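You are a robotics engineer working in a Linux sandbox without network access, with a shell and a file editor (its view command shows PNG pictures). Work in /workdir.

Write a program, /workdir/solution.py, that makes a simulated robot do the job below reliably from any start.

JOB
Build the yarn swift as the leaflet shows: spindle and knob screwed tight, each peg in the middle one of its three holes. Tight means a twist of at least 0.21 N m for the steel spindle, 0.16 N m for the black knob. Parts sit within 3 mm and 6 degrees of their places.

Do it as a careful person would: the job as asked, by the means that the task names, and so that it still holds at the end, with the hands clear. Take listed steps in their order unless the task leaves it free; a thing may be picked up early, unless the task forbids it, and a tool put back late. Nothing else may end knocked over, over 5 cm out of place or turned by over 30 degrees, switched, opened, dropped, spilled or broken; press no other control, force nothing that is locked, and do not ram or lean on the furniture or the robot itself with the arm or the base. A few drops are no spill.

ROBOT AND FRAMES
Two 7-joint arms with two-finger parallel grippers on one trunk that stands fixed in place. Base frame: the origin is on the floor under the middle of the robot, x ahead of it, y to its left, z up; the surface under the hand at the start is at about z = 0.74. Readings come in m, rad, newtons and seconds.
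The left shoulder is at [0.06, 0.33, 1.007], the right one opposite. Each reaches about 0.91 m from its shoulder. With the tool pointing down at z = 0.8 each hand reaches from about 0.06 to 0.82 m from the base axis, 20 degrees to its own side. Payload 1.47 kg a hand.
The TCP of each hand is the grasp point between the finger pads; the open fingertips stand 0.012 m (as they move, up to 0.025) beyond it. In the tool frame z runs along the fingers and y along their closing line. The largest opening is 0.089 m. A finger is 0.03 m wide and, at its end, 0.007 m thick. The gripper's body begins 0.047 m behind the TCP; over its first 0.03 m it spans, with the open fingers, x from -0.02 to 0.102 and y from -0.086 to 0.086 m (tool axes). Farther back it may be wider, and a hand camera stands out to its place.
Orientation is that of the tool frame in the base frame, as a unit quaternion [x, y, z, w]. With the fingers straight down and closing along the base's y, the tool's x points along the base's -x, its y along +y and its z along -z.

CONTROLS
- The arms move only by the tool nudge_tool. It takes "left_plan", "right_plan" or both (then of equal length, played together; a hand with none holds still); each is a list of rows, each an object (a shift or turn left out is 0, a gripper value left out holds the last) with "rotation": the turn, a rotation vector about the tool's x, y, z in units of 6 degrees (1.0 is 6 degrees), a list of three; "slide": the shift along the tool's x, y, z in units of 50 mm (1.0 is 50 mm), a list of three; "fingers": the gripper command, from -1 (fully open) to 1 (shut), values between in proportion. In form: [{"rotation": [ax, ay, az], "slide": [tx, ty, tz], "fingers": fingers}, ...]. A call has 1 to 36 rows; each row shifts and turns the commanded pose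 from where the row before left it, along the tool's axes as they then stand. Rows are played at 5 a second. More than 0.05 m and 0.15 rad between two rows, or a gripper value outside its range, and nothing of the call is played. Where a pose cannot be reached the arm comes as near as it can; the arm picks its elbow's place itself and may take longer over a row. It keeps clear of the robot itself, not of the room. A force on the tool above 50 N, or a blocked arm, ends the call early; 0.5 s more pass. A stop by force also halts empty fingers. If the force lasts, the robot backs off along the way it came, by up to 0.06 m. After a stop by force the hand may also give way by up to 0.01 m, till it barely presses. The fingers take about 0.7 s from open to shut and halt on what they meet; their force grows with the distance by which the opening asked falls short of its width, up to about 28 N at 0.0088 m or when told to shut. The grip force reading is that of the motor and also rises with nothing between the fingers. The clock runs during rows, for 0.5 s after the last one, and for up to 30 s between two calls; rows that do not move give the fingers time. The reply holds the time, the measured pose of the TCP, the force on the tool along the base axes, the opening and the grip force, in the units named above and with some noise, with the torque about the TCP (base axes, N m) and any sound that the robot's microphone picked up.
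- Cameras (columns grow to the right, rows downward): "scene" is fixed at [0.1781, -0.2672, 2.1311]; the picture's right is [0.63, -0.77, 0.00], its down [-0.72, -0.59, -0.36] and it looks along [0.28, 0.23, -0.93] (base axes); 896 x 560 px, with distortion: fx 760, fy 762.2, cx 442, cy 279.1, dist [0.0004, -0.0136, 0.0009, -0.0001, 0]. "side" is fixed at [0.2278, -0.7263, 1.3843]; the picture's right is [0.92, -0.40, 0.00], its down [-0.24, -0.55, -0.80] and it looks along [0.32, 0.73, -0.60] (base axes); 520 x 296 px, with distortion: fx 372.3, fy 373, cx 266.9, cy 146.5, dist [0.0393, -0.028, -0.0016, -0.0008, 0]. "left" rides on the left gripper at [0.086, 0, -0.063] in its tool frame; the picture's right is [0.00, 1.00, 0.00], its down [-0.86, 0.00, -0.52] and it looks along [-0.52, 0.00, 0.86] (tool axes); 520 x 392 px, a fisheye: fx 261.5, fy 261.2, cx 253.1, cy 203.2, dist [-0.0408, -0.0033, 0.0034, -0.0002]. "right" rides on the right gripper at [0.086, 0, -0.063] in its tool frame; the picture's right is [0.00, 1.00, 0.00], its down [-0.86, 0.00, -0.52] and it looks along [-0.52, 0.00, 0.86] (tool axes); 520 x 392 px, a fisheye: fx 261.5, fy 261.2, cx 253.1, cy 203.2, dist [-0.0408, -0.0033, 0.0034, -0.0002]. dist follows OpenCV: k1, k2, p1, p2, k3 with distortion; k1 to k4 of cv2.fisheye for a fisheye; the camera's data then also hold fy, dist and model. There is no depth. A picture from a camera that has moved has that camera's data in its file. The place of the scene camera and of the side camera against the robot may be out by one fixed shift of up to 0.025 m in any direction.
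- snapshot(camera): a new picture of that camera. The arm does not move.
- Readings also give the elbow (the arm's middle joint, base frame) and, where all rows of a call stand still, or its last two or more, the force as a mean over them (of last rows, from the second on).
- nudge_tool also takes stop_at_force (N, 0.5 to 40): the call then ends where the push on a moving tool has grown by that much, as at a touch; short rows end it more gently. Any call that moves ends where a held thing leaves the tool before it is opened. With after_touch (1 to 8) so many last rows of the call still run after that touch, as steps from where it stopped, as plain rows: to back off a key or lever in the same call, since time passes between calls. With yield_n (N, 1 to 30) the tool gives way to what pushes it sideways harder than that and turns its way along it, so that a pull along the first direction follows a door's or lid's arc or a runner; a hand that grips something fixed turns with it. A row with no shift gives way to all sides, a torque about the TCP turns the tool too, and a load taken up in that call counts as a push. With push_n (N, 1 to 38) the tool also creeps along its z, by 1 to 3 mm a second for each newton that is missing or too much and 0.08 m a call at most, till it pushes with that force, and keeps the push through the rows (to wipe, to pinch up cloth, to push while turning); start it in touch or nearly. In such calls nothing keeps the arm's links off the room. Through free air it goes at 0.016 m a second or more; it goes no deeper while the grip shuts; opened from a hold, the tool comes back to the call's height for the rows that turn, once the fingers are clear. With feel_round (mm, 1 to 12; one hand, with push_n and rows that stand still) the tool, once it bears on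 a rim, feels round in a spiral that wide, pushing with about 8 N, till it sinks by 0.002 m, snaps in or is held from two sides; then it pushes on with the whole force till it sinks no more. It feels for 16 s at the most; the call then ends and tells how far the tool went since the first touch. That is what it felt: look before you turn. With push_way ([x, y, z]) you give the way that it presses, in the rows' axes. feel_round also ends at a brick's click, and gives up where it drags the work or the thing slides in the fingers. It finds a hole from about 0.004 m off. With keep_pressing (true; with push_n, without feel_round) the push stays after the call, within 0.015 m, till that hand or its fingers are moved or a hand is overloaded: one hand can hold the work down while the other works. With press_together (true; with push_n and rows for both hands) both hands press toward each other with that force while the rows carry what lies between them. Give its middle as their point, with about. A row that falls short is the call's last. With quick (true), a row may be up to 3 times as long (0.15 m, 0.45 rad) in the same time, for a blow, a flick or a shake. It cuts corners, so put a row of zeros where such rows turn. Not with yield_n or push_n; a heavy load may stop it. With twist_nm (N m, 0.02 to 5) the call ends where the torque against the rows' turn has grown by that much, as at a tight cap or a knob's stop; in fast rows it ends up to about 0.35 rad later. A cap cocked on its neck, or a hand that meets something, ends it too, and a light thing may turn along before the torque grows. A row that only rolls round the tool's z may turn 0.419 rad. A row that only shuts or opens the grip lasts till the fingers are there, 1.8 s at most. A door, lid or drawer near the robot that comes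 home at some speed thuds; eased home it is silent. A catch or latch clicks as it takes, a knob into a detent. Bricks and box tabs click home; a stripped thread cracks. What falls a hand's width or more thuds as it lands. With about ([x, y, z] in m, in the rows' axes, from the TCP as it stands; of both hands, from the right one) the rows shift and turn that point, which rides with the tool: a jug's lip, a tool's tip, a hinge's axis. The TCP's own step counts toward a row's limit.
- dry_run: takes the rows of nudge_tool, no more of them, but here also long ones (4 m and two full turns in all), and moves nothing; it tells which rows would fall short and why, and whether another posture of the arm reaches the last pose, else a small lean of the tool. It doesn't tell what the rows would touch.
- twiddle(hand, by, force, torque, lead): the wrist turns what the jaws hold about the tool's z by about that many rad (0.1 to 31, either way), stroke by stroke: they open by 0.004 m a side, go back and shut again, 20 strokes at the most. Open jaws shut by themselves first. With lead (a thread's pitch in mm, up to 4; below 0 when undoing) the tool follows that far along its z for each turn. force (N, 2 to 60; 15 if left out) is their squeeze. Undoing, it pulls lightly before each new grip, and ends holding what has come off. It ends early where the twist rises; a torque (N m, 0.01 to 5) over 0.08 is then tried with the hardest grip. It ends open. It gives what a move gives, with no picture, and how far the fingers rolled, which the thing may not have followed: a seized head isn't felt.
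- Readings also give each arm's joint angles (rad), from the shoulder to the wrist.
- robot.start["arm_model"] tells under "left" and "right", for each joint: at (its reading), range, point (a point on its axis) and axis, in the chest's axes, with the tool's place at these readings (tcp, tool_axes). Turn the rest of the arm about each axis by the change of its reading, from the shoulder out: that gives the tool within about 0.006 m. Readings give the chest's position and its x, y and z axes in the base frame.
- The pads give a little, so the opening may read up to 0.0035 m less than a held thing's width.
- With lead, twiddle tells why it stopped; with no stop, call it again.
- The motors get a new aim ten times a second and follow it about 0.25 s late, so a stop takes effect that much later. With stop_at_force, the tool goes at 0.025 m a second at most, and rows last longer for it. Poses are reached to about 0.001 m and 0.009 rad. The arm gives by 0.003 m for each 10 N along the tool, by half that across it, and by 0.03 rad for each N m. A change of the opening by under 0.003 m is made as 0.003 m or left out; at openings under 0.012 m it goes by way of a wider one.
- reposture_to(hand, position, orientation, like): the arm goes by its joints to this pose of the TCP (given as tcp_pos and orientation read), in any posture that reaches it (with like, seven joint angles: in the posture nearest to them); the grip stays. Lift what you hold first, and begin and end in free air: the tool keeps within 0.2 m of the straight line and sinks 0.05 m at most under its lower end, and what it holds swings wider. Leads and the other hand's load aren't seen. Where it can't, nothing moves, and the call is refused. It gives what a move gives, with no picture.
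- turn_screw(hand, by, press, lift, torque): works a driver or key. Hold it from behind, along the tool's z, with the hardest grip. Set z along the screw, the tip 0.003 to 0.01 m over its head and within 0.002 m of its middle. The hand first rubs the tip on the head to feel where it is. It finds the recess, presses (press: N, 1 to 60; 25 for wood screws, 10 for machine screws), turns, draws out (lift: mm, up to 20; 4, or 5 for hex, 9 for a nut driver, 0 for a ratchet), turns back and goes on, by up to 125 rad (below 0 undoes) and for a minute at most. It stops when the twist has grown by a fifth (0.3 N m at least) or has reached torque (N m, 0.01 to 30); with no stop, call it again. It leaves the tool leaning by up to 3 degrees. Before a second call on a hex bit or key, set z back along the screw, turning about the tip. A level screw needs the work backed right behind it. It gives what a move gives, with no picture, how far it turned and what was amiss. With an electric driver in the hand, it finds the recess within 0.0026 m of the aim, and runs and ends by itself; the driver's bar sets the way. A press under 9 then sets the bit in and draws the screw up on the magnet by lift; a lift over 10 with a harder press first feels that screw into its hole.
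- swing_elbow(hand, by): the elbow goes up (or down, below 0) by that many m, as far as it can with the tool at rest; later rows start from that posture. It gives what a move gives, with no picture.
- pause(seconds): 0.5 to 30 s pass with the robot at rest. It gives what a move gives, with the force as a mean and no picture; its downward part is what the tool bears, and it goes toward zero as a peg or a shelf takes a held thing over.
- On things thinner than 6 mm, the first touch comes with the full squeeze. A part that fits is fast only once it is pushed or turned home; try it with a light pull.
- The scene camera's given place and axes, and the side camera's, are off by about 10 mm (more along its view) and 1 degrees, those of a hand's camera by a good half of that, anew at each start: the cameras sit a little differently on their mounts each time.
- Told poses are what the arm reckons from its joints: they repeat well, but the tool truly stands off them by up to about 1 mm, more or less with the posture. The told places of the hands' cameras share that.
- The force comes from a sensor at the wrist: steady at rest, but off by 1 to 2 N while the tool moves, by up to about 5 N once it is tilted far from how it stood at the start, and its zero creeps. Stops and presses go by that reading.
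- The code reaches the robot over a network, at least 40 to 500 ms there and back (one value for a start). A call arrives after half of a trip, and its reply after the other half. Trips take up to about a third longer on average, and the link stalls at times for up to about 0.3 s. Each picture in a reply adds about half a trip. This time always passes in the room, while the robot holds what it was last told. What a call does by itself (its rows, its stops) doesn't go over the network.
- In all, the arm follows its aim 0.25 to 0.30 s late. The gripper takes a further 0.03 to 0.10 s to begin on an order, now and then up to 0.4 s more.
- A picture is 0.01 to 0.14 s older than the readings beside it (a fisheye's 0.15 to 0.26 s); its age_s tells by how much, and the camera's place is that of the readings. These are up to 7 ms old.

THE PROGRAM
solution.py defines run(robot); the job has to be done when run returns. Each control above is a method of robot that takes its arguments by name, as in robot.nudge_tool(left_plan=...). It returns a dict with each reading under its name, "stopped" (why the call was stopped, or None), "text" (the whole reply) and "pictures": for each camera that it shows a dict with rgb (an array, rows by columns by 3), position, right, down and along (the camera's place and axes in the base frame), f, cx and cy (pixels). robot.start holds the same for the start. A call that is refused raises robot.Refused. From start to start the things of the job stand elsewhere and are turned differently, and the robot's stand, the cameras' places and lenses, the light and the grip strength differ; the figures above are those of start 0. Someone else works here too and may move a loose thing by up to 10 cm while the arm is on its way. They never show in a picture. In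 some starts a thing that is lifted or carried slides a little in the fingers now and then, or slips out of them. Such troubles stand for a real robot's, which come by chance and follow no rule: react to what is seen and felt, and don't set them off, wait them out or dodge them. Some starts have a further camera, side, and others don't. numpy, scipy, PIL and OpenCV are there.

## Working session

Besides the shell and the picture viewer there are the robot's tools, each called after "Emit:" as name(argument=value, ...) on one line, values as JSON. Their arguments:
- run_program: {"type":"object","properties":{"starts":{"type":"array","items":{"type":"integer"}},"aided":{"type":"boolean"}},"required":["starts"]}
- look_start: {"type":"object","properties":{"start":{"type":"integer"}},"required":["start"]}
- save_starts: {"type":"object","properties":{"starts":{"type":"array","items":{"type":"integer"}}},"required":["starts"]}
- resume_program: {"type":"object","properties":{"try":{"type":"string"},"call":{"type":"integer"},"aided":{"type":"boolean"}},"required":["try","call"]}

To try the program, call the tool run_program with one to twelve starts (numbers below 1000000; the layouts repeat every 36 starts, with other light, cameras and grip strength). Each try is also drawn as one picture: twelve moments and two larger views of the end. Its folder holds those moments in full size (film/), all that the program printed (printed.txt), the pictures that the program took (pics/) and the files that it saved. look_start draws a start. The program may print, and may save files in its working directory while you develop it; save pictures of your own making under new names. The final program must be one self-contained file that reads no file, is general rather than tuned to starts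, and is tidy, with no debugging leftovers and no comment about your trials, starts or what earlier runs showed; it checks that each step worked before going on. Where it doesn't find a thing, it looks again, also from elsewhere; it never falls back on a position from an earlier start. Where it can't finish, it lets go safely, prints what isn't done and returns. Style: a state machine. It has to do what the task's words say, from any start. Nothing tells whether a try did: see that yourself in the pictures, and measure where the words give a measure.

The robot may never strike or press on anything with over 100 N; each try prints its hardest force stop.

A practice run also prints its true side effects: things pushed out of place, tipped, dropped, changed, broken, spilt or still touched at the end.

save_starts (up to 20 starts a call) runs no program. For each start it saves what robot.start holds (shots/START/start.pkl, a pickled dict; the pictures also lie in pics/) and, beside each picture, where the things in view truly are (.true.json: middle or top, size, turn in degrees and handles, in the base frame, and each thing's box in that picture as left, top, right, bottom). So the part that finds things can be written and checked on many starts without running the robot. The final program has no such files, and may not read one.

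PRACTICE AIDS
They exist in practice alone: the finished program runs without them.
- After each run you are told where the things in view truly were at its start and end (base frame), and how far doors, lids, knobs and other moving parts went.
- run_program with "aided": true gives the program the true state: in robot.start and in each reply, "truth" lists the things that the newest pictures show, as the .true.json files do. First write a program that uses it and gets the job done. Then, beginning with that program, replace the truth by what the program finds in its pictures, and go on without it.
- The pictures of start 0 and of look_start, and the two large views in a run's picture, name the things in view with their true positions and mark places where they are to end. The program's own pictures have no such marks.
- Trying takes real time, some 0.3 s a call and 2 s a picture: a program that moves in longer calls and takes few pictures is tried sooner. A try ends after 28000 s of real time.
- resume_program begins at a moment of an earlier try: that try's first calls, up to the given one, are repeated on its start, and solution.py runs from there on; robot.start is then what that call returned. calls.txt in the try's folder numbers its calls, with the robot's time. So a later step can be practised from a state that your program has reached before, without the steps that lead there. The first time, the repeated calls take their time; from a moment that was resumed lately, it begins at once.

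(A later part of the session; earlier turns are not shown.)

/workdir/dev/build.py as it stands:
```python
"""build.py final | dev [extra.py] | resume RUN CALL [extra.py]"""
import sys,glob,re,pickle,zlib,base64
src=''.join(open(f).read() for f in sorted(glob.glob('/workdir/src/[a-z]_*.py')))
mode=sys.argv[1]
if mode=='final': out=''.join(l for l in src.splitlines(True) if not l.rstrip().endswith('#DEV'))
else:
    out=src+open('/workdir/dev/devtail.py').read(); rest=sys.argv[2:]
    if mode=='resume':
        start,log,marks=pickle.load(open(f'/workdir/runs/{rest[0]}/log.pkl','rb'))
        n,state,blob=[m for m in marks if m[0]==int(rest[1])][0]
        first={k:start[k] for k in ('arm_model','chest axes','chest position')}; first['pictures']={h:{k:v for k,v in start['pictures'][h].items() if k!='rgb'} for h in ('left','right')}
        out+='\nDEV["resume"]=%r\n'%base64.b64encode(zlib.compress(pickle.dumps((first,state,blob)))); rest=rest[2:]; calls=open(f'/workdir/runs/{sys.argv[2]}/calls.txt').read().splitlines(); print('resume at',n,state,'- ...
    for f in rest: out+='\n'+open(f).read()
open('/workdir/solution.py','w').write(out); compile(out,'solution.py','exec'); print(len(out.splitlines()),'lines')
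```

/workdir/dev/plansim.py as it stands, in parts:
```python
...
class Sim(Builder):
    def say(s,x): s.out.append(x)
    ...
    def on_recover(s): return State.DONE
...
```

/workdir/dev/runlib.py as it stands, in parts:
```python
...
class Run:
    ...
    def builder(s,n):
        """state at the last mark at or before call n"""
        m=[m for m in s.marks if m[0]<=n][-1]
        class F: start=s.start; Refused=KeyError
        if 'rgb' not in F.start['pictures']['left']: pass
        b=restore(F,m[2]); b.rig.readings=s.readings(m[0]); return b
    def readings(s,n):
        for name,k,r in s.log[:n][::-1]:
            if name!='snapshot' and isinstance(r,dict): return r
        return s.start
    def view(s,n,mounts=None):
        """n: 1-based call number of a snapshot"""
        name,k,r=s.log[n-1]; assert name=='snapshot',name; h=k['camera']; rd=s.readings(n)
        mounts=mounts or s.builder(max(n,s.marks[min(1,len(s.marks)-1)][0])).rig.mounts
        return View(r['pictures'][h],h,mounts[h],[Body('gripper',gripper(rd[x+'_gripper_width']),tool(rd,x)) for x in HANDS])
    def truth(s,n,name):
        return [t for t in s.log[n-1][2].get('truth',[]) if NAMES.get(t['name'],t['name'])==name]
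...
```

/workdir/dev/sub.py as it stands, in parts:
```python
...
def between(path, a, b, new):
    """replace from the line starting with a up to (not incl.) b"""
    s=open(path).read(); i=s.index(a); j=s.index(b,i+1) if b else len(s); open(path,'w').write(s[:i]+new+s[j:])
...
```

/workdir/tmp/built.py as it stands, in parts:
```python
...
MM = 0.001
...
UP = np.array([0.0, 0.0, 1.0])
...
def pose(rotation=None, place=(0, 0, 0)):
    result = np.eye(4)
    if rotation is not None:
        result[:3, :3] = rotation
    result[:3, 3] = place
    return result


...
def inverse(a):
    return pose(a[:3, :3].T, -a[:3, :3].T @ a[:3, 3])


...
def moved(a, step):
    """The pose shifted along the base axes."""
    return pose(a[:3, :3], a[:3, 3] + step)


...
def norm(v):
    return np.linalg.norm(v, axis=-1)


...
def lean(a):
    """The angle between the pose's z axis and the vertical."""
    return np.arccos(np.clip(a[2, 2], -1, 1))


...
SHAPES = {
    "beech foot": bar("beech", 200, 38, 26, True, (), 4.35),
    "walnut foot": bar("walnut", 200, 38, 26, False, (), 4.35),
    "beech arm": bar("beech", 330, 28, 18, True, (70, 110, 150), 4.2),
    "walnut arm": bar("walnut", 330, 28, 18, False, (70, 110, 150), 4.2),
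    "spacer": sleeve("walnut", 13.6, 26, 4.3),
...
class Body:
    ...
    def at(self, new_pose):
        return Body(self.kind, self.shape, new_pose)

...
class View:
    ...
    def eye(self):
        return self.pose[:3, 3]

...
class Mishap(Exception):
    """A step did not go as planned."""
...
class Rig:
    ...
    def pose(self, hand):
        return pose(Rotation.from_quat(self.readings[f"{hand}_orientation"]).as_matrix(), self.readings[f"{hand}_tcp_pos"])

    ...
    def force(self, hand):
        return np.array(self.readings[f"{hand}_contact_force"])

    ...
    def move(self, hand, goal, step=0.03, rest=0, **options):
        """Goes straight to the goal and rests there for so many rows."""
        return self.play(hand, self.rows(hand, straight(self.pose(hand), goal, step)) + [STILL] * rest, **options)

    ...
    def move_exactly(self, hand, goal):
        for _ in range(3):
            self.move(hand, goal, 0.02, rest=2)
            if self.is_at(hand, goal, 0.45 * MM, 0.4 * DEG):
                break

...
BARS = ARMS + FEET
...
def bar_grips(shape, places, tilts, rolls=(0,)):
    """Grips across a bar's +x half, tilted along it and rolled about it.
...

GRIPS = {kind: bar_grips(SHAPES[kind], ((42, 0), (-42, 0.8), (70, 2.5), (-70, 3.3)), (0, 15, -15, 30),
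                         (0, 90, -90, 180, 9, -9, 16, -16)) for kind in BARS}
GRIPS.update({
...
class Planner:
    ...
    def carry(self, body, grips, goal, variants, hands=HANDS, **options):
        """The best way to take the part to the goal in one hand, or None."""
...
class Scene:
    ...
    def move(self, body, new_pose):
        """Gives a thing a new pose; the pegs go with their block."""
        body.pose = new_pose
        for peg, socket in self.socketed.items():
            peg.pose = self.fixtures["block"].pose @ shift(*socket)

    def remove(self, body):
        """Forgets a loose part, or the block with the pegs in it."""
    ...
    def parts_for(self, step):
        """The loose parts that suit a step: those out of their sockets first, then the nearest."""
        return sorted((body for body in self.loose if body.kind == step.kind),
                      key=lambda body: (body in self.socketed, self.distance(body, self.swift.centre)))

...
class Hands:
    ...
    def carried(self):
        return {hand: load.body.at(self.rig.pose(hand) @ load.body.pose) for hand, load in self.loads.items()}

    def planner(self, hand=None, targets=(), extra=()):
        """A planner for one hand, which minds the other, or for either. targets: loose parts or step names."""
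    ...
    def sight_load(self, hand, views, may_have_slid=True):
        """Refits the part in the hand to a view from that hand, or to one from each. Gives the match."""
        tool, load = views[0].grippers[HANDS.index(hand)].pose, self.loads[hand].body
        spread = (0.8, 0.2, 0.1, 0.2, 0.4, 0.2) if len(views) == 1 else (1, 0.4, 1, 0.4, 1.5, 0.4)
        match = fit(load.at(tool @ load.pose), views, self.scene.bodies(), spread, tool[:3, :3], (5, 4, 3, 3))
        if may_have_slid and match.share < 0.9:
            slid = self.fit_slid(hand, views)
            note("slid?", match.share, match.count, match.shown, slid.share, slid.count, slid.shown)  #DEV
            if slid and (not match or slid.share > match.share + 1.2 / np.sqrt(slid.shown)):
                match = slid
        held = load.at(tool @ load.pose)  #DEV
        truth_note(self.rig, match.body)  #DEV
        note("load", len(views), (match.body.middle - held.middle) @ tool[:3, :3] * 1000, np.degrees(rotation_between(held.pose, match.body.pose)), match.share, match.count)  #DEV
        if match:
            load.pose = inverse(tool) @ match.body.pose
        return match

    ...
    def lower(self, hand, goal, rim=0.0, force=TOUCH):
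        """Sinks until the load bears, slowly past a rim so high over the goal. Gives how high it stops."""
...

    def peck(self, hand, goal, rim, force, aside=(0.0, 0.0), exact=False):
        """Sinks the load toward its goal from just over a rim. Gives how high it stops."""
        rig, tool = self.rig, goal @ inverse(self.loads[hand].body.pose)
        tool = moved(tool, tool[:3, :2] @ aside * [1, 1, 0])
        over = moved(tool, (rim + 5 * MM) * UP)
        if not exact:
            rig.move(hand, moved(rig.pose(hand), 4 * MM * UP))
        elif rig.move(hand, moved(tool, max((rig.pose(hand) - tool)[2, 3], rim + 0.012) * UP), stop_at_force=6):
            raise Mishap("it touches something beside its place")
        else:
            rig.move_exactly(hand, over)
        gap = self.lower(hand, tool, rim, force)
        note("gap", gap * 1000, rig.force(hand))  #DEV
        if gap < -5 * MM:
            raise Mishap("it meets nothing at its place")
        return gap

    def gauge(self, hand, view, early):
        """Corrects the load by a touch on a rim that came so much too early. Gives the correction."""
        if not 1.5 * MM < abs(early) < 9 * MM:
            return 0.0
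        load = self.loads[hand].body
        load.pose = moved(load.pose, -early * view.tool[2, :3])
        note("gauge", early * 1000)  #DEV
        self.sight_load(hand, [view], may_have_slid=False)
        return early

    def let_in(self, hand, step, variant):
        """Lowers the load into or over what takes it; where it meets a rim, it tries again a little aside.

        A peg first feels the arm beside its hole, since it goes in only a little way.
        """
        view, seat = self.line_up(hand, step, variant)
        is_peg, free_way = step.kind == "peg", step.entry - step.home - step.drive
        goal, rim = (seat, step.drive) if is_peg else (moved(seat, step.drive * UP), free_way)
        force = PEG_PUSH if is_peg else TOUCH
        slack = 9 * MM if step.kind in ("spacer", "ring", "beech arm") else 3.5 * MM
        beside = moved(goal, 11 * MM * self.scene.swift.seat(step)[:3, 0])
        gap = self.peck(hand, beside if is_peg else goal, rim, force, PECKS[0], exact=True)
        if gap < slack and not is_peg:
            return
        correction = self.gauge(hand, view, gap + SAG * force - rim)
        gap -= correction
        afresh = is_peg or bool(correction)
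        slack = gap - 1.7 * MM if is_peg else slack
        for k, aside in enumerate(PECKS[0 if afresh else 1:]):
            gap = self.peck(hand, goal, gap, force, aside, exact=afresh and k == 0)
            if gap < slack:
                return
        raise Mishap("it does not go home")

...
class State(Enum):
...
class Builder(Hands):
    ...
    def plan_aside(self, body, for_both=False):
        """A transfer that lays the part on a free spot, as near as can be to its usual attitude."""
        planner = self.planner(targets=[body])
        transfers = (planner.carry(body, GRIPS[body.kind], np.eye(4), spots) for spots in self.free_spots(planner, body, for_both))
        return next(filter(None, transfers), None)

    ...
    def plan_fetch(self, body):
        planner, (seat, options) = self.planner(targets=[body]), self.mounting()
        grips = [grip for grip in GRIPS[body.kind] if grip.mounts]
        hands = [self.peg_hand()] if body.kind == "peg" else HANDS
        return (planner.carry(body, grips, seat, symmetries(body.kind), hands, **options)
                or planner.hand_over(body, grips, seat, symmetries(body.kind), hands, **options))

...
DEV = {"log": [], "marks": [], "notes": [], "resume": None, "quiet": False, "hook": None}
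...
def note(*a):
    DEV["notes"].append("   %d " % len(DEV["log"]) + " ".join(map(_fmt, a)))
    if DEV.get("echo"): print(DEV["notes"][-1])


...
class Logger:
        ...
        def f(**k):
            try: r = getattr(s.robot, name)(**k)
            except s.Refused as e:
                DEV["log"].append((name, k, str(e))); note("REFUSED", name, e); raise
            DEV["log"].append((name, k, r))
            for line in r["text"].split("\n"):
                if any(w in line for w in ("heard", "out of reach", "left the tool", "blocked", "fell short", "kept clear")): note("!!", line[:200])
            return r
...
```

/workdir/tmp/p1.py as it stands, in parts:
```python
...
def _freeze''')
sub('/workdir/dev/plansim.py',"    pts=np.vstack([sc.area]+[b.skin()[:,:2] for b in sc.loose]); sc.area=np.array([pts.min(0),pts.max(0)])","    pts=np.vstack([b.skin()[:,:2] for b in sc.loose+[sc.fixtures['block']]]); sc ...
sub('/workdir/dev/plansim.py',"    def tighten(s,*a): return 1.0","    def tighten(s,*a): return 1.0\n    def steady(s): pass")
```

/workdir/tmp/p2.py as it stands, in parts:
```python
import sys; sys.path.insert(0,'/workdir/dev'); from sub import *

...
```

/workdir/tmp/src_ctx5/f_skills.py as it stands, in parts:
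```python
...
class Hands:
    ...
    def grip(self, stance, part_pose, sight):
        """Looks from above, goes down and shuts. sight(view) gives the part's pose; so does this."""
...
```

```bash
cd /workdir; cat > tmp/p3.py <<'E'
import sys; sys.path.insert(0,'/workdir/dev'); from sub import *
between(K,'    def peck(','    def gauge(','''    def peck(self, hand, goal, rim, force, aside, afresh):
        """Sinks the load toward its goal from just over a rim. Gives how high it stops."""
        rig, tool = self.rig, goal @ inverse(self.loads[hand].body.pose)
        tool = moved(tool, tool[:3, :2] @ aside * [1, 1, 0])
        if afresh:
            rig.move(hand, moved(tool, (rim + 18 * MM) * UP))
            rig.move_exactly(hand, moved(tool, (rim + 7 * MM) * UP))
        else:
            rig.move(hand, moved(rig.pose(hand), 4 * MM * UP))
        gap = self.lower(hand, tool, rim, force)
        note("gap", gap * 1000, rig.force(hand))  #DEV
        if gap < -5 * MM:
            raise Mishap("it meets nothing at its place")
        return gap

''')
sub(K,"PECKS[0], exact=True)","PECKS[0], True)")
sub(K,"aside, exact=afresh and k == 0)","aside, afresh and k == 0)")
E
python3 tmp/p3.py; cat > dev/t50.py <<'E'
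import sys; sys.path.insert(0,'/workdir/dev')
from runlib import *
for run,kind in (('028_start14','walnut foot'),('028_start20','peg')):
    R=Run(run); m=[m for m in R.marks if m[1]=='FETCH'][-1]; b=R.builder(m[0]); print(run,m[0],b.step.name)
    for body in b.scene.parts_for(b.step):
        t=time.time(); f=b.plan_fetch(body); a=b.plan_aside(body,True)
        print(body.middle, f and (f.cost,f.take.hand,f.give.hand), a and (a.cost,a.take.hand,a.take.grip.cost,a.take.opening,np.degrees(np.pi-lean(a.take.tool(body.pose))),a.give.variant[:3,3]),'%.1fs'%(time.time()-t))
        if a and kind=='peg':
            new=body.at(a.give.variant); b.scene.remove(body); b.scene.loose.append(new); f=b.plan_fetch(new); print('  then',f and (f.cost,f.take.hand,f.give.hand,f.take.grip.cost)); break
E
python3 dev/t50.py
cat > dev/t53.py <<'E'
"""in-hand sightings replayed with the present code"""
import sys; sys.path.insert(0,'/workdir/dev')
from runlib import *
import re
for d in sorted(glob.glob('/workdir/runs/028_*')):
    R=Run(d.split('/')[-1]); out=[]
    for i,(n,state,_) in enumerate(R.marks):
        if state not in ('MOUNT','HAND_OVER'): continue
        if i+1<len(R.marks) and R.marks[i+1][0]==n: continue
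        b=R.builder(n); end=R.marks[i+1][0]
        if not b.loads: continue
        (hand,load),=b.loads.items(); kind=load.body.kind
        snaps=[k+1 for k in range(n,end) if R.log[k][0]=='snapshot']
        ns=snaps[:2] if state=='HAND_OVER' else [k for k in snaps if R.log[k-1][1]['camera']==hand][:1]
        if not ns: continue
        b.rig.readings=R.readings(ns[-1]); T=R.truth(ns[-1],kind)
        if not T: continue
        held=b.carried()[hand]; t=min(T,key=lambda t:norm(held.middle-t['centre'])); e0=(held.middle-t['centre'])*1000
        built.DEV['notes'].clear(); m=b.sight_load(hand,[R.view(k) for k in ns]); e1=(b.carried()[hand].middle-t['centre'])*1000
        if norm(e0)>2 or norm(e1)>2 or m.refuted: print(d[-7:],ns,kind,e0.round(1),'->',e1.round(1),'%.2f %d %d'%(m.share,m.count,m.shown),[l for l in built.DEV['notes'] if 'slid' in l])
E
python3 dev/t53.py
```

```text
028_start14 115 walnut foot
[ 0.796 -0.278  0.753] (np.float64(14.275223157948961), 'right', 'left') (np.float64(9.606826983364698), 'right', 4.5, np.float64(0.06912499999999999), np.float64(9.000000000159384), array([ 0.42 , -0.228,  0.74 ])) 3.5s
028_start20 498 peg 2
[0.49  0.269 0.748] None (np.float64(4.008062522213211), 'left', 2.0, 0.044, np.float64(21.200000000034585), array([0.389, 0.201, 0.747])) 0.2s
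  then (np.float64(5.627044935842418), 'right', 'left', 0.6666666666666666)
_start1 [219] walnut arm [-0.3 -0.5  7.2] -> [-0.6 -0.5 -0.6] 0.81 123 129 ['   0 slid? 0.38 67 137 0.81 123 129']
start11 [191] walnut arm [-0.9  0.3  2.3] -> [1.1 0.9 2.3] 0.79 122 140 ['   0 slid? 0.79 122 140 0.83 134 141']
start11 [329] peg [ 0.   0.5 -0.3] -> [-1.   1.2 -1.2] 1.00 12 12 ['   0 slid? 0.86 8 10 1.00 12 12']
_start2 [71] walnut foot [-0.8  1.9 -0. ] -> [-0.9  1.8 -0.1] 1.00 51 51 []
_start2 [98] spindle [-0.8  0.8 -4.5] -> [ 0.   0.5 -4.5] 0.89 47 50 ['   0 slid? 0.89 47 50 0.93 48 50']
_start2 [136] spindle [-2.   2.1 -0.1] -> [-2.2  2.4 -0.1] 0.96 50 51 []
_start2 [183] spacer [2.3 3.3 0.2] -> [-0.7  1.6  0.2] 1.00 35 35 []
_start2 [244] ring [-1.   1.6 -0.2] -> [-0.6  1.9 -0.2] 1.00 27 27 []
_start2 [258] knob [-1.6  1.9  0.3] -> [-2.   2.1  0.3] 0.77 18 24 ['   0 slid? 0.77 18 24 0.86 22 25']
start20 [74, 75] spindle [0.7 2.  0.1] -> [-0.2  1.1 -0.6] 0.97 136 140 []
start20 [165] beech arm [0.3 0.5 5.8] -> [-0.5 -0.3  0.1] 0.97 120 122 ['   0 slid? 0.69 95 121 0.97 120 122']
start20 [198] beech arm [0.6 1.  5.9] -> [-0.3 -0.1  0.3] 0.99 121 122 ['   0 slid? 0.71 98 121 0.99 121 122']
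start20 [231] beech arm [0.4 1.  5.4] -> [-0.7 -0.2 -0.4] 1.00 122 122 ['   0 slid? 0.73 100 121 1.00 122 122']
start20 [274] beech arm [-0.3  0.5  8.9] -> [-0.5  0.4 -0.2] 0.84 113 119 ['   0 slid? 0.37 68 123 0.84 113 119']
start20 [343] knob [ 0.7  2.5 -0.2] -> [ 0.6  2.8 -0.2] 0.70 18 24 ['   0 slid? 0.70 18 24 0.84 21 24']
start20 [424] peg [ 3.8  0.3 -2.2] -> [ 4.6 -0.9 -2.2] 0.71 20 27 ['   0 slid? 0.71 20 27 0.77 17 22']
start34 [101] spindle [-1.   1.7  0.5] -> [-1.3  1.7  0.5] 0.91 41 43 []
start34 [126] spindle [-0.1 -0.2 -0.1] -> [-1.6  1.2  0.1] 0.92 35 38 []
_start8 [89, 90] spindle [-1.   1.9 -0.8] -> [-1.   1.8 -1.1] 0.87 165 181 ['   0 slid? 0.87 165 181 0.87 165 181']
```

```bash
cd /workdir; cat > tmp/p4.py <<'E'
import sys; sys.path.insert(0,'/workdir/dev'); from sub import *
sub(K,"if slid and (not match or slid.share > match.share + 1.2 / np.sqrt(slid.shown)):","if slid and slid.share > match.share + 1.2 / np.sqrt(slid.shown):")
sub(P,'''GRIPS = {kind: bar_grips(SHAPES[kind], ((42, 0), (-42, 0.8), (70, 2.5), (-70, 3.3)), (0, 15, -15, 30),
                         (0, 90, -90, 180, 9, -9, 16, -16)) for kind in BARS}''','''BAR_PLACES = ((42, 0), (-42, 0.8), (70, 2.5), (-70, 3.3))
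LEANING_GRIPS = {kind: bar_grips(SHAPES[kind], BAR_PLACES, (0, 15, -15), (9, -9, 16, -16)) for kind in BARS}
GRIPS = {kind: bar_grips(SHAPES[kind], BAR_PLACES, (0, 15, -15, 30), (0, 90, -90, 180)) for kind in BARS}''')
sub(M,'''        planner = self.planner(targets=[body])
        transfers = (planner.carry(body, GRIPS[body.kind], np.eye(4), spots)''','''        planner, grips = self.planner(targets=[body]), GRIPS[body.kind] + LEANING_GRIPS.get(body.kind, [])
        transfers = (planner.carry(body, grips, np.eye(4), spots)''')
E
python3 tmp/p4.py; python3 dev/t50.py; cat dev/plansim.py; ls dev shots | head -120 | tr '\n' ' '
```

```text
028_start14 115 walnut foot
[ 0.796 -0.278  0.753] None (np.float64(9.606826983364698), 'right', 4.5, np.float64(0.06912499999999999), np.float64(9.000000000159384), array([ 0.42 , -0.228,  0.74 ])) 1.4s
028_start20 498 peg 2
[0.49  0.269 0.748] None (np.float64(4.008062522213211), 'left', 2.0, 0.044, np.float64(21.200000000034585), array([0.389, 0.201, 0.747])) 0.2s
  then (np.float64(5.627044935842418), 'right', 'left', 0.6666666666666666)
"""Kinematic dry run of the planner on the 36 true layouts (no vision, no physics)."""
from lib import *
import built, truth as TR
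K14=pickle.load(open('/workdir/tmp/known014.pkl','rb'))
def scene_of(n):
    T=TR.truth(n); sc=Scene(); pegs=[np.array(t['centre']) for t in T if t['name']=='wooden peg']
    key='/workdir/runs/014_start%d'%n
    if key in K14:
        for k,p in K14[key]:
            if k in('block','leaflet'): sc.fixtures[k]=part(k,p)
            elif k!='peg': sc.loose.append(part(k,p))
    else:
        for t in T:
            k=NAMES.get(t['name'],t['name'])
            if k in SHAPES and k not in('peg','block','leaflet') and 'centre' in t:
                c=t['centre']
                if k=='spindle':
                    p=turn(z=t['yaw']*DEG+np.pi/2)@resting(k,ATTITUDES[k][0]); p=moved(p,[c[0],c[1],TABLE])
                else: p=shift(c[0],c[1],TABLE)@turn(z=t['yaw']*DEG)
                sc.loose.append(part(k,p))
        y=[t['yaw'] for t in T if t['name']=='wooden peg'][0]*DEG; y=wrap(y,np.pi/2); c=np.mean(pegs,0)+0.025*level(y)
        sc.fixtures['block']=part('block',shift(c[0],c[1],TABLE)@turn(z=y))
        sp=[b for b in sc.loose if b.kind=='spindle']
        if sp and overlap(sp[0],sc.fixtures['block'])>0.002: sp[0].pose=turned_about(sp[0].pose,sp[0].middle,np.pi)
        sc.fixtures['leaflet']=part('leaflet',shift(max(0.79,max(b.skin()[:,0].max() for b in sc.loose if abs(b.middle[1])<0.3)+0.02),0,TABLE)@turn(y=LEAFLET_LEAN))
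    sc.socketed={part('peg',np.eye(4)):s for s in PEG_SOCKETS}; sc.loose+=sc.socketed; sc.move(sc.fixtures['block'],sc.fixtures['block'].pose)
    pts=np.vstack([b.skin()[:,:2] for b in sc.loose+[sc.fixtures['block']]]); sc.area=np.array([pts.min(0)+[0,0.015],pts.max(0)]); sc.area[1,1]=max(sc.area[1,1],0.45)
    return sc
class Fake:
    Refused=KeyError
    def __init__(s,n): s.start=TR.start(n)
class Sim(Builder):
    def say(s,x): s.out.append(x)
    def lay_aside(s,body,t):
        s.scene.remove(body); s.scene.loose.append(body.at(t.give.variant)); s.say('ASIDE(%s %.1f g%d)'%(body.kind,t.cost,GRIPS[body.kind].index(t.take.grip)))
    def pick(s,body,st):
        s.scene.remove(body)
        if body.kind=="spindle": s.say("g%d o%d c%.1f"%(GRIPS["spindle"].index(st.grip),st.opening*1000,st.cost))
    def hand_over(s,t): s.say('H%.2f'%t.meeting[2,3])
    def on_mount(s):
        t=s.transfer; s.say('%s:%s%.1f'%(''.join(w[:2] for w in s.step.name.split()),t.give.hand[0],t.cost))
        if s.step.kind=='peg':
            s.parked=set(HANDS); s.hold_arm(OTHER[t.give.hand])
        s.scene.swift.add(s.step); return State.DONE if s.step.name==STOP else State.NEXT_STEP
    def hold_swift(s,*a): pass
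    def park(s,h): pass
    def tighten(s,*a): return 1.0
    def steady(s): pass
    def on_recover(s): return State.DONE
    def turn_about(s,*a,**k): return True
    def release(s,*a): pass
    def sight_swift(s,v): pass
    def on_inspect(s): return State.DONE
def simulate(n,edit=None):
    b=Sim(Fake(n)); b.out=[]; b.parked=set(HANDS); b.rig.look=lambda h:None; b.rig.readings=dict(b.rig.readings,stopped=None)
    b.scene=scene_of(n); kinds=[x.kind for x in b.scene.loose]
    if len(kinds)<13: return print(n,'incomplete truth')
    b.scene.swift=b.scene.choose_site(); t0=time.time(); DEV['notes'].clear()
    if edit: edit(b)
    b.run(State.NEXT_STEP)
    extra=[' '.join(l.split()[1:]) .replace('tighten plan','T').replace('turn ','').replace(' arm','') for l in DEV['notes'] if 'tighten plan' in l or ' turn ' in l]
    print(n,b.scene.swift.centre[:2].round(2),' '.join(b.out),'|' ,'; '.join(extra) if VERB else '','%.0fs'%(time.time()-t0),flush=True)
VERB=False; import os; STOP=os.environ.get('STOP')
if __name__=='__main__':
    VERB=len(sys.argv)<6
    for n in map(int,sys.argv[1:]): simulate(n)
dev: ba1.py build.py cam.py colstat.py crop.py devtail.py expA.py expB.py expC.py expT.py explib.py head.py head2.py kin.py layouts.py lib.py meas.py mosaic.py ov1.py plansim.py runlib.py showlog.py startmodel.py stats.py sub.py swfail.py t1.py t10.py t11.py t12.py t2.py t20.py t21.py t22.py t3.py t30.py t31.py t4.py t40.py t41.py t5.py t50.py t51.py t52.py t53.py t6.py t7.py t8.py t9.py truth.py  shots: 0 1 10 11 12 13 14 15 16 17 18 19 2 20 21 22 23 24 25 26 27 28 29 3 30 31 32 33 34 35 4 5 6 7 8 9 
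```

```bash
cd /workdir; python3 - <<'E'
import sys; sys.path.insert(0,'/workdir/dev'); from sub import *
f='/workdir/dev/plansim.py'
sub(f,"s.say('ASIDE(%s %.1f g%d)'%(body.kind,t.cost,GRIPS[body.kind].index(t.take.grip)))","s.say('ASIDE(%s %.1f g%.1f)'%(body.kind,t.cost,t.take.grip.cost))")
sub(f,"class Fake:","Swift.locate=lambda *a: True\nclass Fake:")
sub(f,"    def on_recover(s): return State.DONE","    def on_recover(s): s.say('FAILED'); return State.DONE")
E
(python3 dev/plansim.py $(seq 0 17) > tmp/ps_a.txt 2>&1 &) ; python3 dev/plansim.py $(seq 18 35) > tmp/ps_b.txt 2>&1; sleep 45; cat tmp/ps_a.txt tmp/ps_b.txt | grep -v tightened | sed -E 's/pe[1-4]:l[0-9.]+ ?//g' | cut -c1-230
```

```text
0 [0.49 0.03] ASIDE(walnut arm 2.2 g0.0) befo:l2.7 wafo:r4.2 g12 o46 c2.0 H0.81 sp:r7.5 sp:r3.1 lori:l6.3 bear:l3.2 waar:r3.0 upri:r3.7 kn:r4.4 |  10s
1 [ 0.54 -0.02] ASIDE(walnut arm 2.0 g0.0) befo:r4.1 wafo:l3.9 g4 o59 c1.7 H0.81 sp:r5.2 sp:l4.4 lori:r3.5 bear:l2.4 waar:r2.5 upri:r3.2 kn:r4.1 |  16s
2 [ 0.49 -0.05] ASIDE(beech arm 1.9 g0.0) ASIDE(walnut arm 1.7 g0.0) befo:r2.9 wafo:r3.8 g19 o24 c10.0 H0.84 sp:r15.0 sp:r3.6 lori:r3.4 bear:l2.0 waar:r2.2 upri:r3.3 kn:r4.2 |  9s
3 [ 0.52 -0.02] ASIDE(beech arm 2.2 g0.0) befo:r2.9 wafo:r3.9 g4 o59 c2.5 H0.81 sp:r6.0 sp:r4.2 lori:r3.2 bear:l2.4 waar:r2.6 upri:r3.4 ASIDE(knob 6.0 g1.6) kn:l4.2 |  37s
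4 [ 0.52 -0.03] ASIDE(walnut arm 2.3 g0.0) befo:r2.7 wafo:r3.6 g4 o59 c2.1 H0.81 sp:r5.6 sp:r3.2 lori:r4.5 bear:l2.8 waar:r2.5 upri:r3.2 kn:r4.3 |  7s
5 [ 0.53 -0.13] ASIDE(knob 3.2 g0.7) ASIDE(walnut arm 2.6 g0.0) befo:l3.0 wafo:r4.0 g6 o59 c1.8 H0.85 sp:r5.0 sp:r4.2 lori:r3.0 bear:r2.4 waar:l2.6 upri:r6.4 kn:l4.2 |  17s
6 [ 0.59 -0.04] ASIDE(walnut arm 3.2 g0.4) befo:r3.0 wafo:r5.2 g6 o51 c3.6 H0.81 sp:r6.7 sp:r3.6 lori:r3.4 bear:l3.1 waar:l3.1 upri:r3.4 kn:r5.6 |  7s
7 [ 0.51 -0.11] ASIDE(walnut arm 2.6 g0.0) befo:l3.3 wafo:r4.0 g0 o38 c3.6 sp:l6.6 sp:r3.4 lori:r5.4 bear:l2.7 waar:l2.7 upri:r3.5 ASIDE(knob 4.7 g0.9) kn:l4.0 |  35s
8 [ 0.45 -0.1 ] ASIDE(ring 2.3 g0.0) ASIDE(walnut arm 2.3 g0.0) befo:l2.5 wafo:r3.5 g14 o30 c9.7 H0.82 sp:r14.4 sp:r3.6 lori:r3.3 bear:l2.3 waar:l2.8 upri:l3.7 kn:r3.9 |  11s
9 [ 0.52 -0.03] ASIDE(beech arm 2.2 g0.0) ASIDE(walnut arm 3.3 g0.0) befo:r2.8 wafo:r4.0 g6 o59 c3.0 H0.81 sp:r6.0 sp:r4.7 lori:r3.0 bear:l2.4 waar:r2.6 upri:r4.4 ASIDE(knob 3.9 g0.7) kn:l4.1 |  21s
10 [ 0.53 -0.09] ASIDE(walnut arm 2.6 g0.0) befo:l2.8 wafo:r4.2 g6 o59 c1.8 H0.81 sp:r4.8 sp:r2.9 lori:r4.3 ASIDE(ring 5.9 g2.9) bear:l2.7 waar:l3.0 upri:l3.9 kn:r4.3 |  15s
11 [ 0.52 -0.03] ASIDE(spacer 2.0 g0.0) ASIDE(walnut arm 1.8 g0.0) befo:r3.6 wafo:r3.9 ASIDE(spindle 8.2 g3.0) g3 o51 c1.0 H0.81 sp:r4.0 sp:r3.0 lori:r3.6 bear:l2.7 waar:r2.4 upri:r4.2 kn:r4.1 |  8s
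12 [ 0.52 -0.03] befo:r2.8 wafo:r3.9 g0 o38 c3.0 sp:l6.3 sp:r3.5 lori:r4.8 ASIDE(walnut arm 2.6 g0.0) bear:l3.0 waar:l3.0 upri:r4.3 ASIDE(knob 5.7 g2.0) kn:r3.7 |  26s
13 [ 0.56 -0.02] befo:l3.2 wafo:r4.0 g4 o59 c2.0 H0.81 sp:r5.5 sp:r3.4 lori:r3.5 bear:l2.5 waar:r2.5 upri:r3.4 kn:r3.9 |  7s
14 [ 0.52 -0.05] ASIDE(spacer 2.0 g0.0) befo:r2.7 ASIDE(walnut foot 9.6 g4.5) wafo:r3.5 g15 o20 c11.7 H0.81 sp:r17.8 sp:r3.1 lori:r6.8 bear:l3.1 waar:r2.6 upri:r3.9 kn:r4.1 |  14s
18 [ 0.55 -0.07] ASIDE(walnut arm 2.6 g0.0) befo:l3.1 wafo:r3.4 g6 o59 c2.9 H0.81 sp:r5.8 sp:r5.0 lori:r3.6 bear:l2.4 waar:l3.0 upri:r6.9 kn:r4.3 |  25s
19 [0.52 0.  ] ASIDE(spacer 2.0 g0.0) ASIDE(walnut arm 2.4 g0.0) befo:l3.6 wafo:r4.0 g5 o59 c2.9 H0.81 sp:r6.6 sp:l3.0 lori:r3.1 bear:l2.4 waar:r2.6 upri:r6.8 kn:r4.4 |  8s
20 [ 0.48 -0.07] ASIDE(walnut arm 2.6 g0.0) befo:l3.0 wafo:l4.2 g8 o38 c3.4 H0.81 sp:r8.7 sp:r4.4 lori:l3.6 bear:l3.6 waar:l3.3 upri:r6.3 ASIDE(knob 7.5 g1.8) kn:l3.8 |  17s
21 [ 0.49 -0.08] ASIDE(walnut arm 2.5 g0.0) befo:r2.9 wafo:r3.6 g6 o59 c2.0 H0.81 sp:r4.7 sp:r3.2 lori:r3.1 bear:l2.9 waar:l2.9 upri:r7.4 kn:r3.9 |  9s
22 [0.5  0.01] ASIDE(walnut arm 2.7 g0.0) befo:l3.0 wafo:r3.8 g0 o38 c2.3 sp:l5.6 sp:r3.5 lori:l3.2 bear:l3.0 waar:l3.1 upri:r7.5 kn:r4.5 |  14s
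23 [ 0.52 -0.1 ] ASIDE(walnut arm 2.8 g0.0) befo:r2.4 wafo:r3.6 g4 o45 c5.3 H0.81 sp:r8.8 sp:r2.8 lori:r6.6 bear:l2.2 waar:r2.6 upri:r3.3 kn:r4.4 |  14s
24 [ 0.56 -0.02] befo:r2.8 wafo:r4.0 g5 o59 c2.1 H0.81 sp:r5.6 sp:r4.6 lori:l5.3 bear:l3.1 waar:l2.7 upri:r3.5 kn:r4.2 |  20s
25 [ 0.52 -0.1 ] ASIDE(walnut arm 2.5 g0.0) befo:r2.9 wafo:r3.7 g12 o46 c2.9 H0.81 sp:r8.2 sp:r3.4 lori:l3.9 bear:l2.6 waar:l2.9 upri:r3.3 kn:r5.3 |  6s
26 [ 0.48 -0.11] ASIDE(knob 2.5 g0.0) ASIDE(walnut arm 1.8 g0.0) befo:l3.1 wafo:l4.7 g15 o38 c4.4 H0.81 sp:r10.5 sp:r3.2 lori:r3.2 bear:r2.5 waar:l2.7 upri:r5.1 kn:r4.2 |  12s
27 [ 0.53 -0.08] ASIDE(walnut arm 2.4 g0.0) befo:r2.6 wafo:r3.6 g3 o45 c3.8 H0.81 sp:r6.7 sp:r3.0 lori:r3.4 bear:l2.6 waar:r2.4 upri:r3.1 kn:r4.0 |  6s
28 [ 0.52 -0.02] ASIDE(walnut arm 2.7 g0.0) befo:l3.4 wafo:r4.4 g6 o59 c2.3 H0.81 sp:r5.4 sp:r3.3 lori:r3.0 bear:l2.6 waar:l3.0 upri:r5.6 kn:r4.5 |  13s
29 [0.5  0.01] ASIDE(walnut arm 2.8 g0.0) befo:l2.3 wafo:l3.6 g5 o59 c2.0 H0.81 sp:r5.9 sp:r3.4 lori:r3.3 bear:l3.1 waar:l3.6 upri:r6.0 kn:r4.3 |  12s
30 [ 0.55 -0.07] ASIDE(walnut arm 2.5 g0.0) befo:r2.5 wafo:r3.7 g8 o32 c2.5 H0.81 sp:r7.9 sp:r3.3 lori:r3.0 bear:l2.8 waar:r2.4 upri:r2.8 kn:r6.1 |  5s
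31 [ 0.51 -0.1 ] ASIDE(walnut arm 2.3 g0.0) befo:l3.4 wafo:r4.4 g6 o51 c2.7 H0.86 sp:r5.6 sp:r4.4 lori:r3.5 bear:l2.6 waar:r2.7 upri:r8.0 kn:r4.3 |  12s
32 [ 0.53 -0.13] ASIDE(walnut arm 2.9 g0.0) befo:r3.9 wafo:r4.0 g6 o51 c2.5 H0.81 sp:r5.7 sp:r3.5 lori:r2.8 bear:r2.4 waar:l2.7 upri:r3.5 kn:r4.5 |  6s
33 [ 0.55 -0.02] ASIDE(ring 2.7 g0.0) ASIDE(ring 2.6 g0.0) ASIDE(walnut arm 2.5 g0.0) befo:l2.6 wafo:r4.0 g0 o38 c3.2 sp:l6.5 sp:r4.9 lori:r3.2 bear:l2.7 waar:l2.7 upri:l3.4 kn:r4.2 |  9s
34 [ 0.48 -0.05] ASIDE(ring 1.9 g0.0) ASIDE(walnut arm 2.2 g0.0) befo:l2.9 wafo:r3.7 g5 o51 c9.7 H0.81 sp:r13.1 sp:r3.4 lori:l3.7 bear:l2.1 waar:r2.2 upri:r2.8 kn:r6.1 |  6s
35 [0.56 0.08] befo:l3.7 wafo:r6.3 g4 o59 c2.4 H0.81 sp:r6.3 sp:r4.4 lori:l3.6 bear:l2.0 waar:r2.8 upri:l5.8 kn:r4.7 |  10s
```

```bash
cd /workdir && ls && wc -l src/*.py && cat tmp/ps_a.txt | tail -20 && python3 dev/build.py dev && wc solution.py
```

```text
dev
pics
runs
shots
solution.py
src
start0
tmp
   311 src/a_geometry.py
   493 src/b_vision.py
   192 src/c_arms.py
   308 src/d_plan.py
   309 src/e_scene.py
   440 src/f_skills.py
   400 src/g_machine.py
  2453 total
knob: tightened with 1.00 N m
11 [ 0.52 -0.03] ASIDE(spacer 2.0 g0.0) ASIDE(walnut arm 1.8 g0.0) befo:r3.6 wafo:r3.9 ASIDE(spindle 8.2 g3.0) g3 o51 c1.0 H0.81 sp:r4.0 sp:r3.0 lori:r3.6 bear:l2.7 waar:r2.4 upri:r4.2 kn:r4.1 pe1:l2.5 pe2:l2.6 pe3:l2.4 pe4:l2.5 |  8s
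spindle: tightened with 1.00 N m
knob: tightened with 1.00 N m
12 [ 0.52 -0.03] befo:r2.8 wafo:r3.9 g0 o38 c3.0 sp:l6.3 sp:r3.5 lori:r4.8 ASIDE(walnut arm 2.6 g0.0) bear:l3.0 waar:l3.0 upri:r4.3 ASIDE(knob 5.7 g2.0) kn:r3.7 pe4:l3.1 pe1:l2.6 pe2:l2.4 pe3:l2.5 |  26s
spindle: tightened with 1.00 N m
knob: tightened with 1.00 N m
13 [ 0.56 -0.02] befo:l3.2 wafo:r4.0 g4 o59 c2.0 H0.81 sp:r5.5 sp:r3.4 lori:r3.5 bear:l2.5 waar:r2.5 upri:r3.4 kn:r3.9 pe1:l3.1 pe2:l2.6 pe3:l2.4 pe4:l2.5 |  7s
spindle: tightened with 1.00 N m
knob: tightened with 1.00 N m
14 [ 0.52 -0.05] ASIDE(spacer 2.0 g0.0) befo:r2.7 ASIDE(walnut foot 9.6 g4.5) wafo:r3.5 g15 o20 c11.7 H0.81 sp:r17.8 sp:r3.1 lori:r6.8 bear:l3.1 waar:r2.6 upri:r3.9 kn:r4.1 pe1:l3.2 pe2:l2.7 pe3:l2.6 pe4:l2.7 |  14s
spindle: tightened with 1.00 N m
knob: tightened with 1.00 N m
15 [ 0.48 -0.05] ASIDE(walnut arm 2.5 g0.0) befo:l4.2 wafo:l3.7 g9 o46 c3.7 H0.81 sp:r8.4 sp:r4.8 lori:r3.4 bear:l3.5 waar:r2.8 upri:r3.2 ASIDE(knob 4.3 g0.9) kn:l3.8 pe1:l3.0 pe2:l2.6 pe3:l2.3 pe4:l2.4 |  23s
spindle: tightened with 1.00 N m
knob: tightened with 1.00 N m
16 [ 0.52 -0.03] befo:r2.6 wafo:r3.9 g4 o59 c1.9 H0.81 sp:r5.4 sp:l4.5 lori:r3.4 ASIDE(walnut arm 2.1 g0.0) bear:l3.0 waar:r2.4 upri:r5.2 kn:r4.1 pe1:l3.2 pe2:l2.5 pe3:l2.9 pe4:l2.6 |  9s
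spindle: tightened with 1.00 N m
knob: tightened with 1.00 N m
17 [ 0.53 -0.03] ASIDE(spacer 2.2 g0.0) ASIDE(walnut arm 2.7 g0.0) befo:r3.4 wafo:r3.4 g4 o59 c1.7 H0.81 sp:r5.2 sp:r3.1 lori:r3.5 bear:l2.5 waar:l3.0 upri:r7.6 kn:r4.3 pe1:l3.1 pe2:l2.4 pe3:l2.5 pe4:l2.4 |  9s
2566 lines
  2566  14795 127035 solution.py
```

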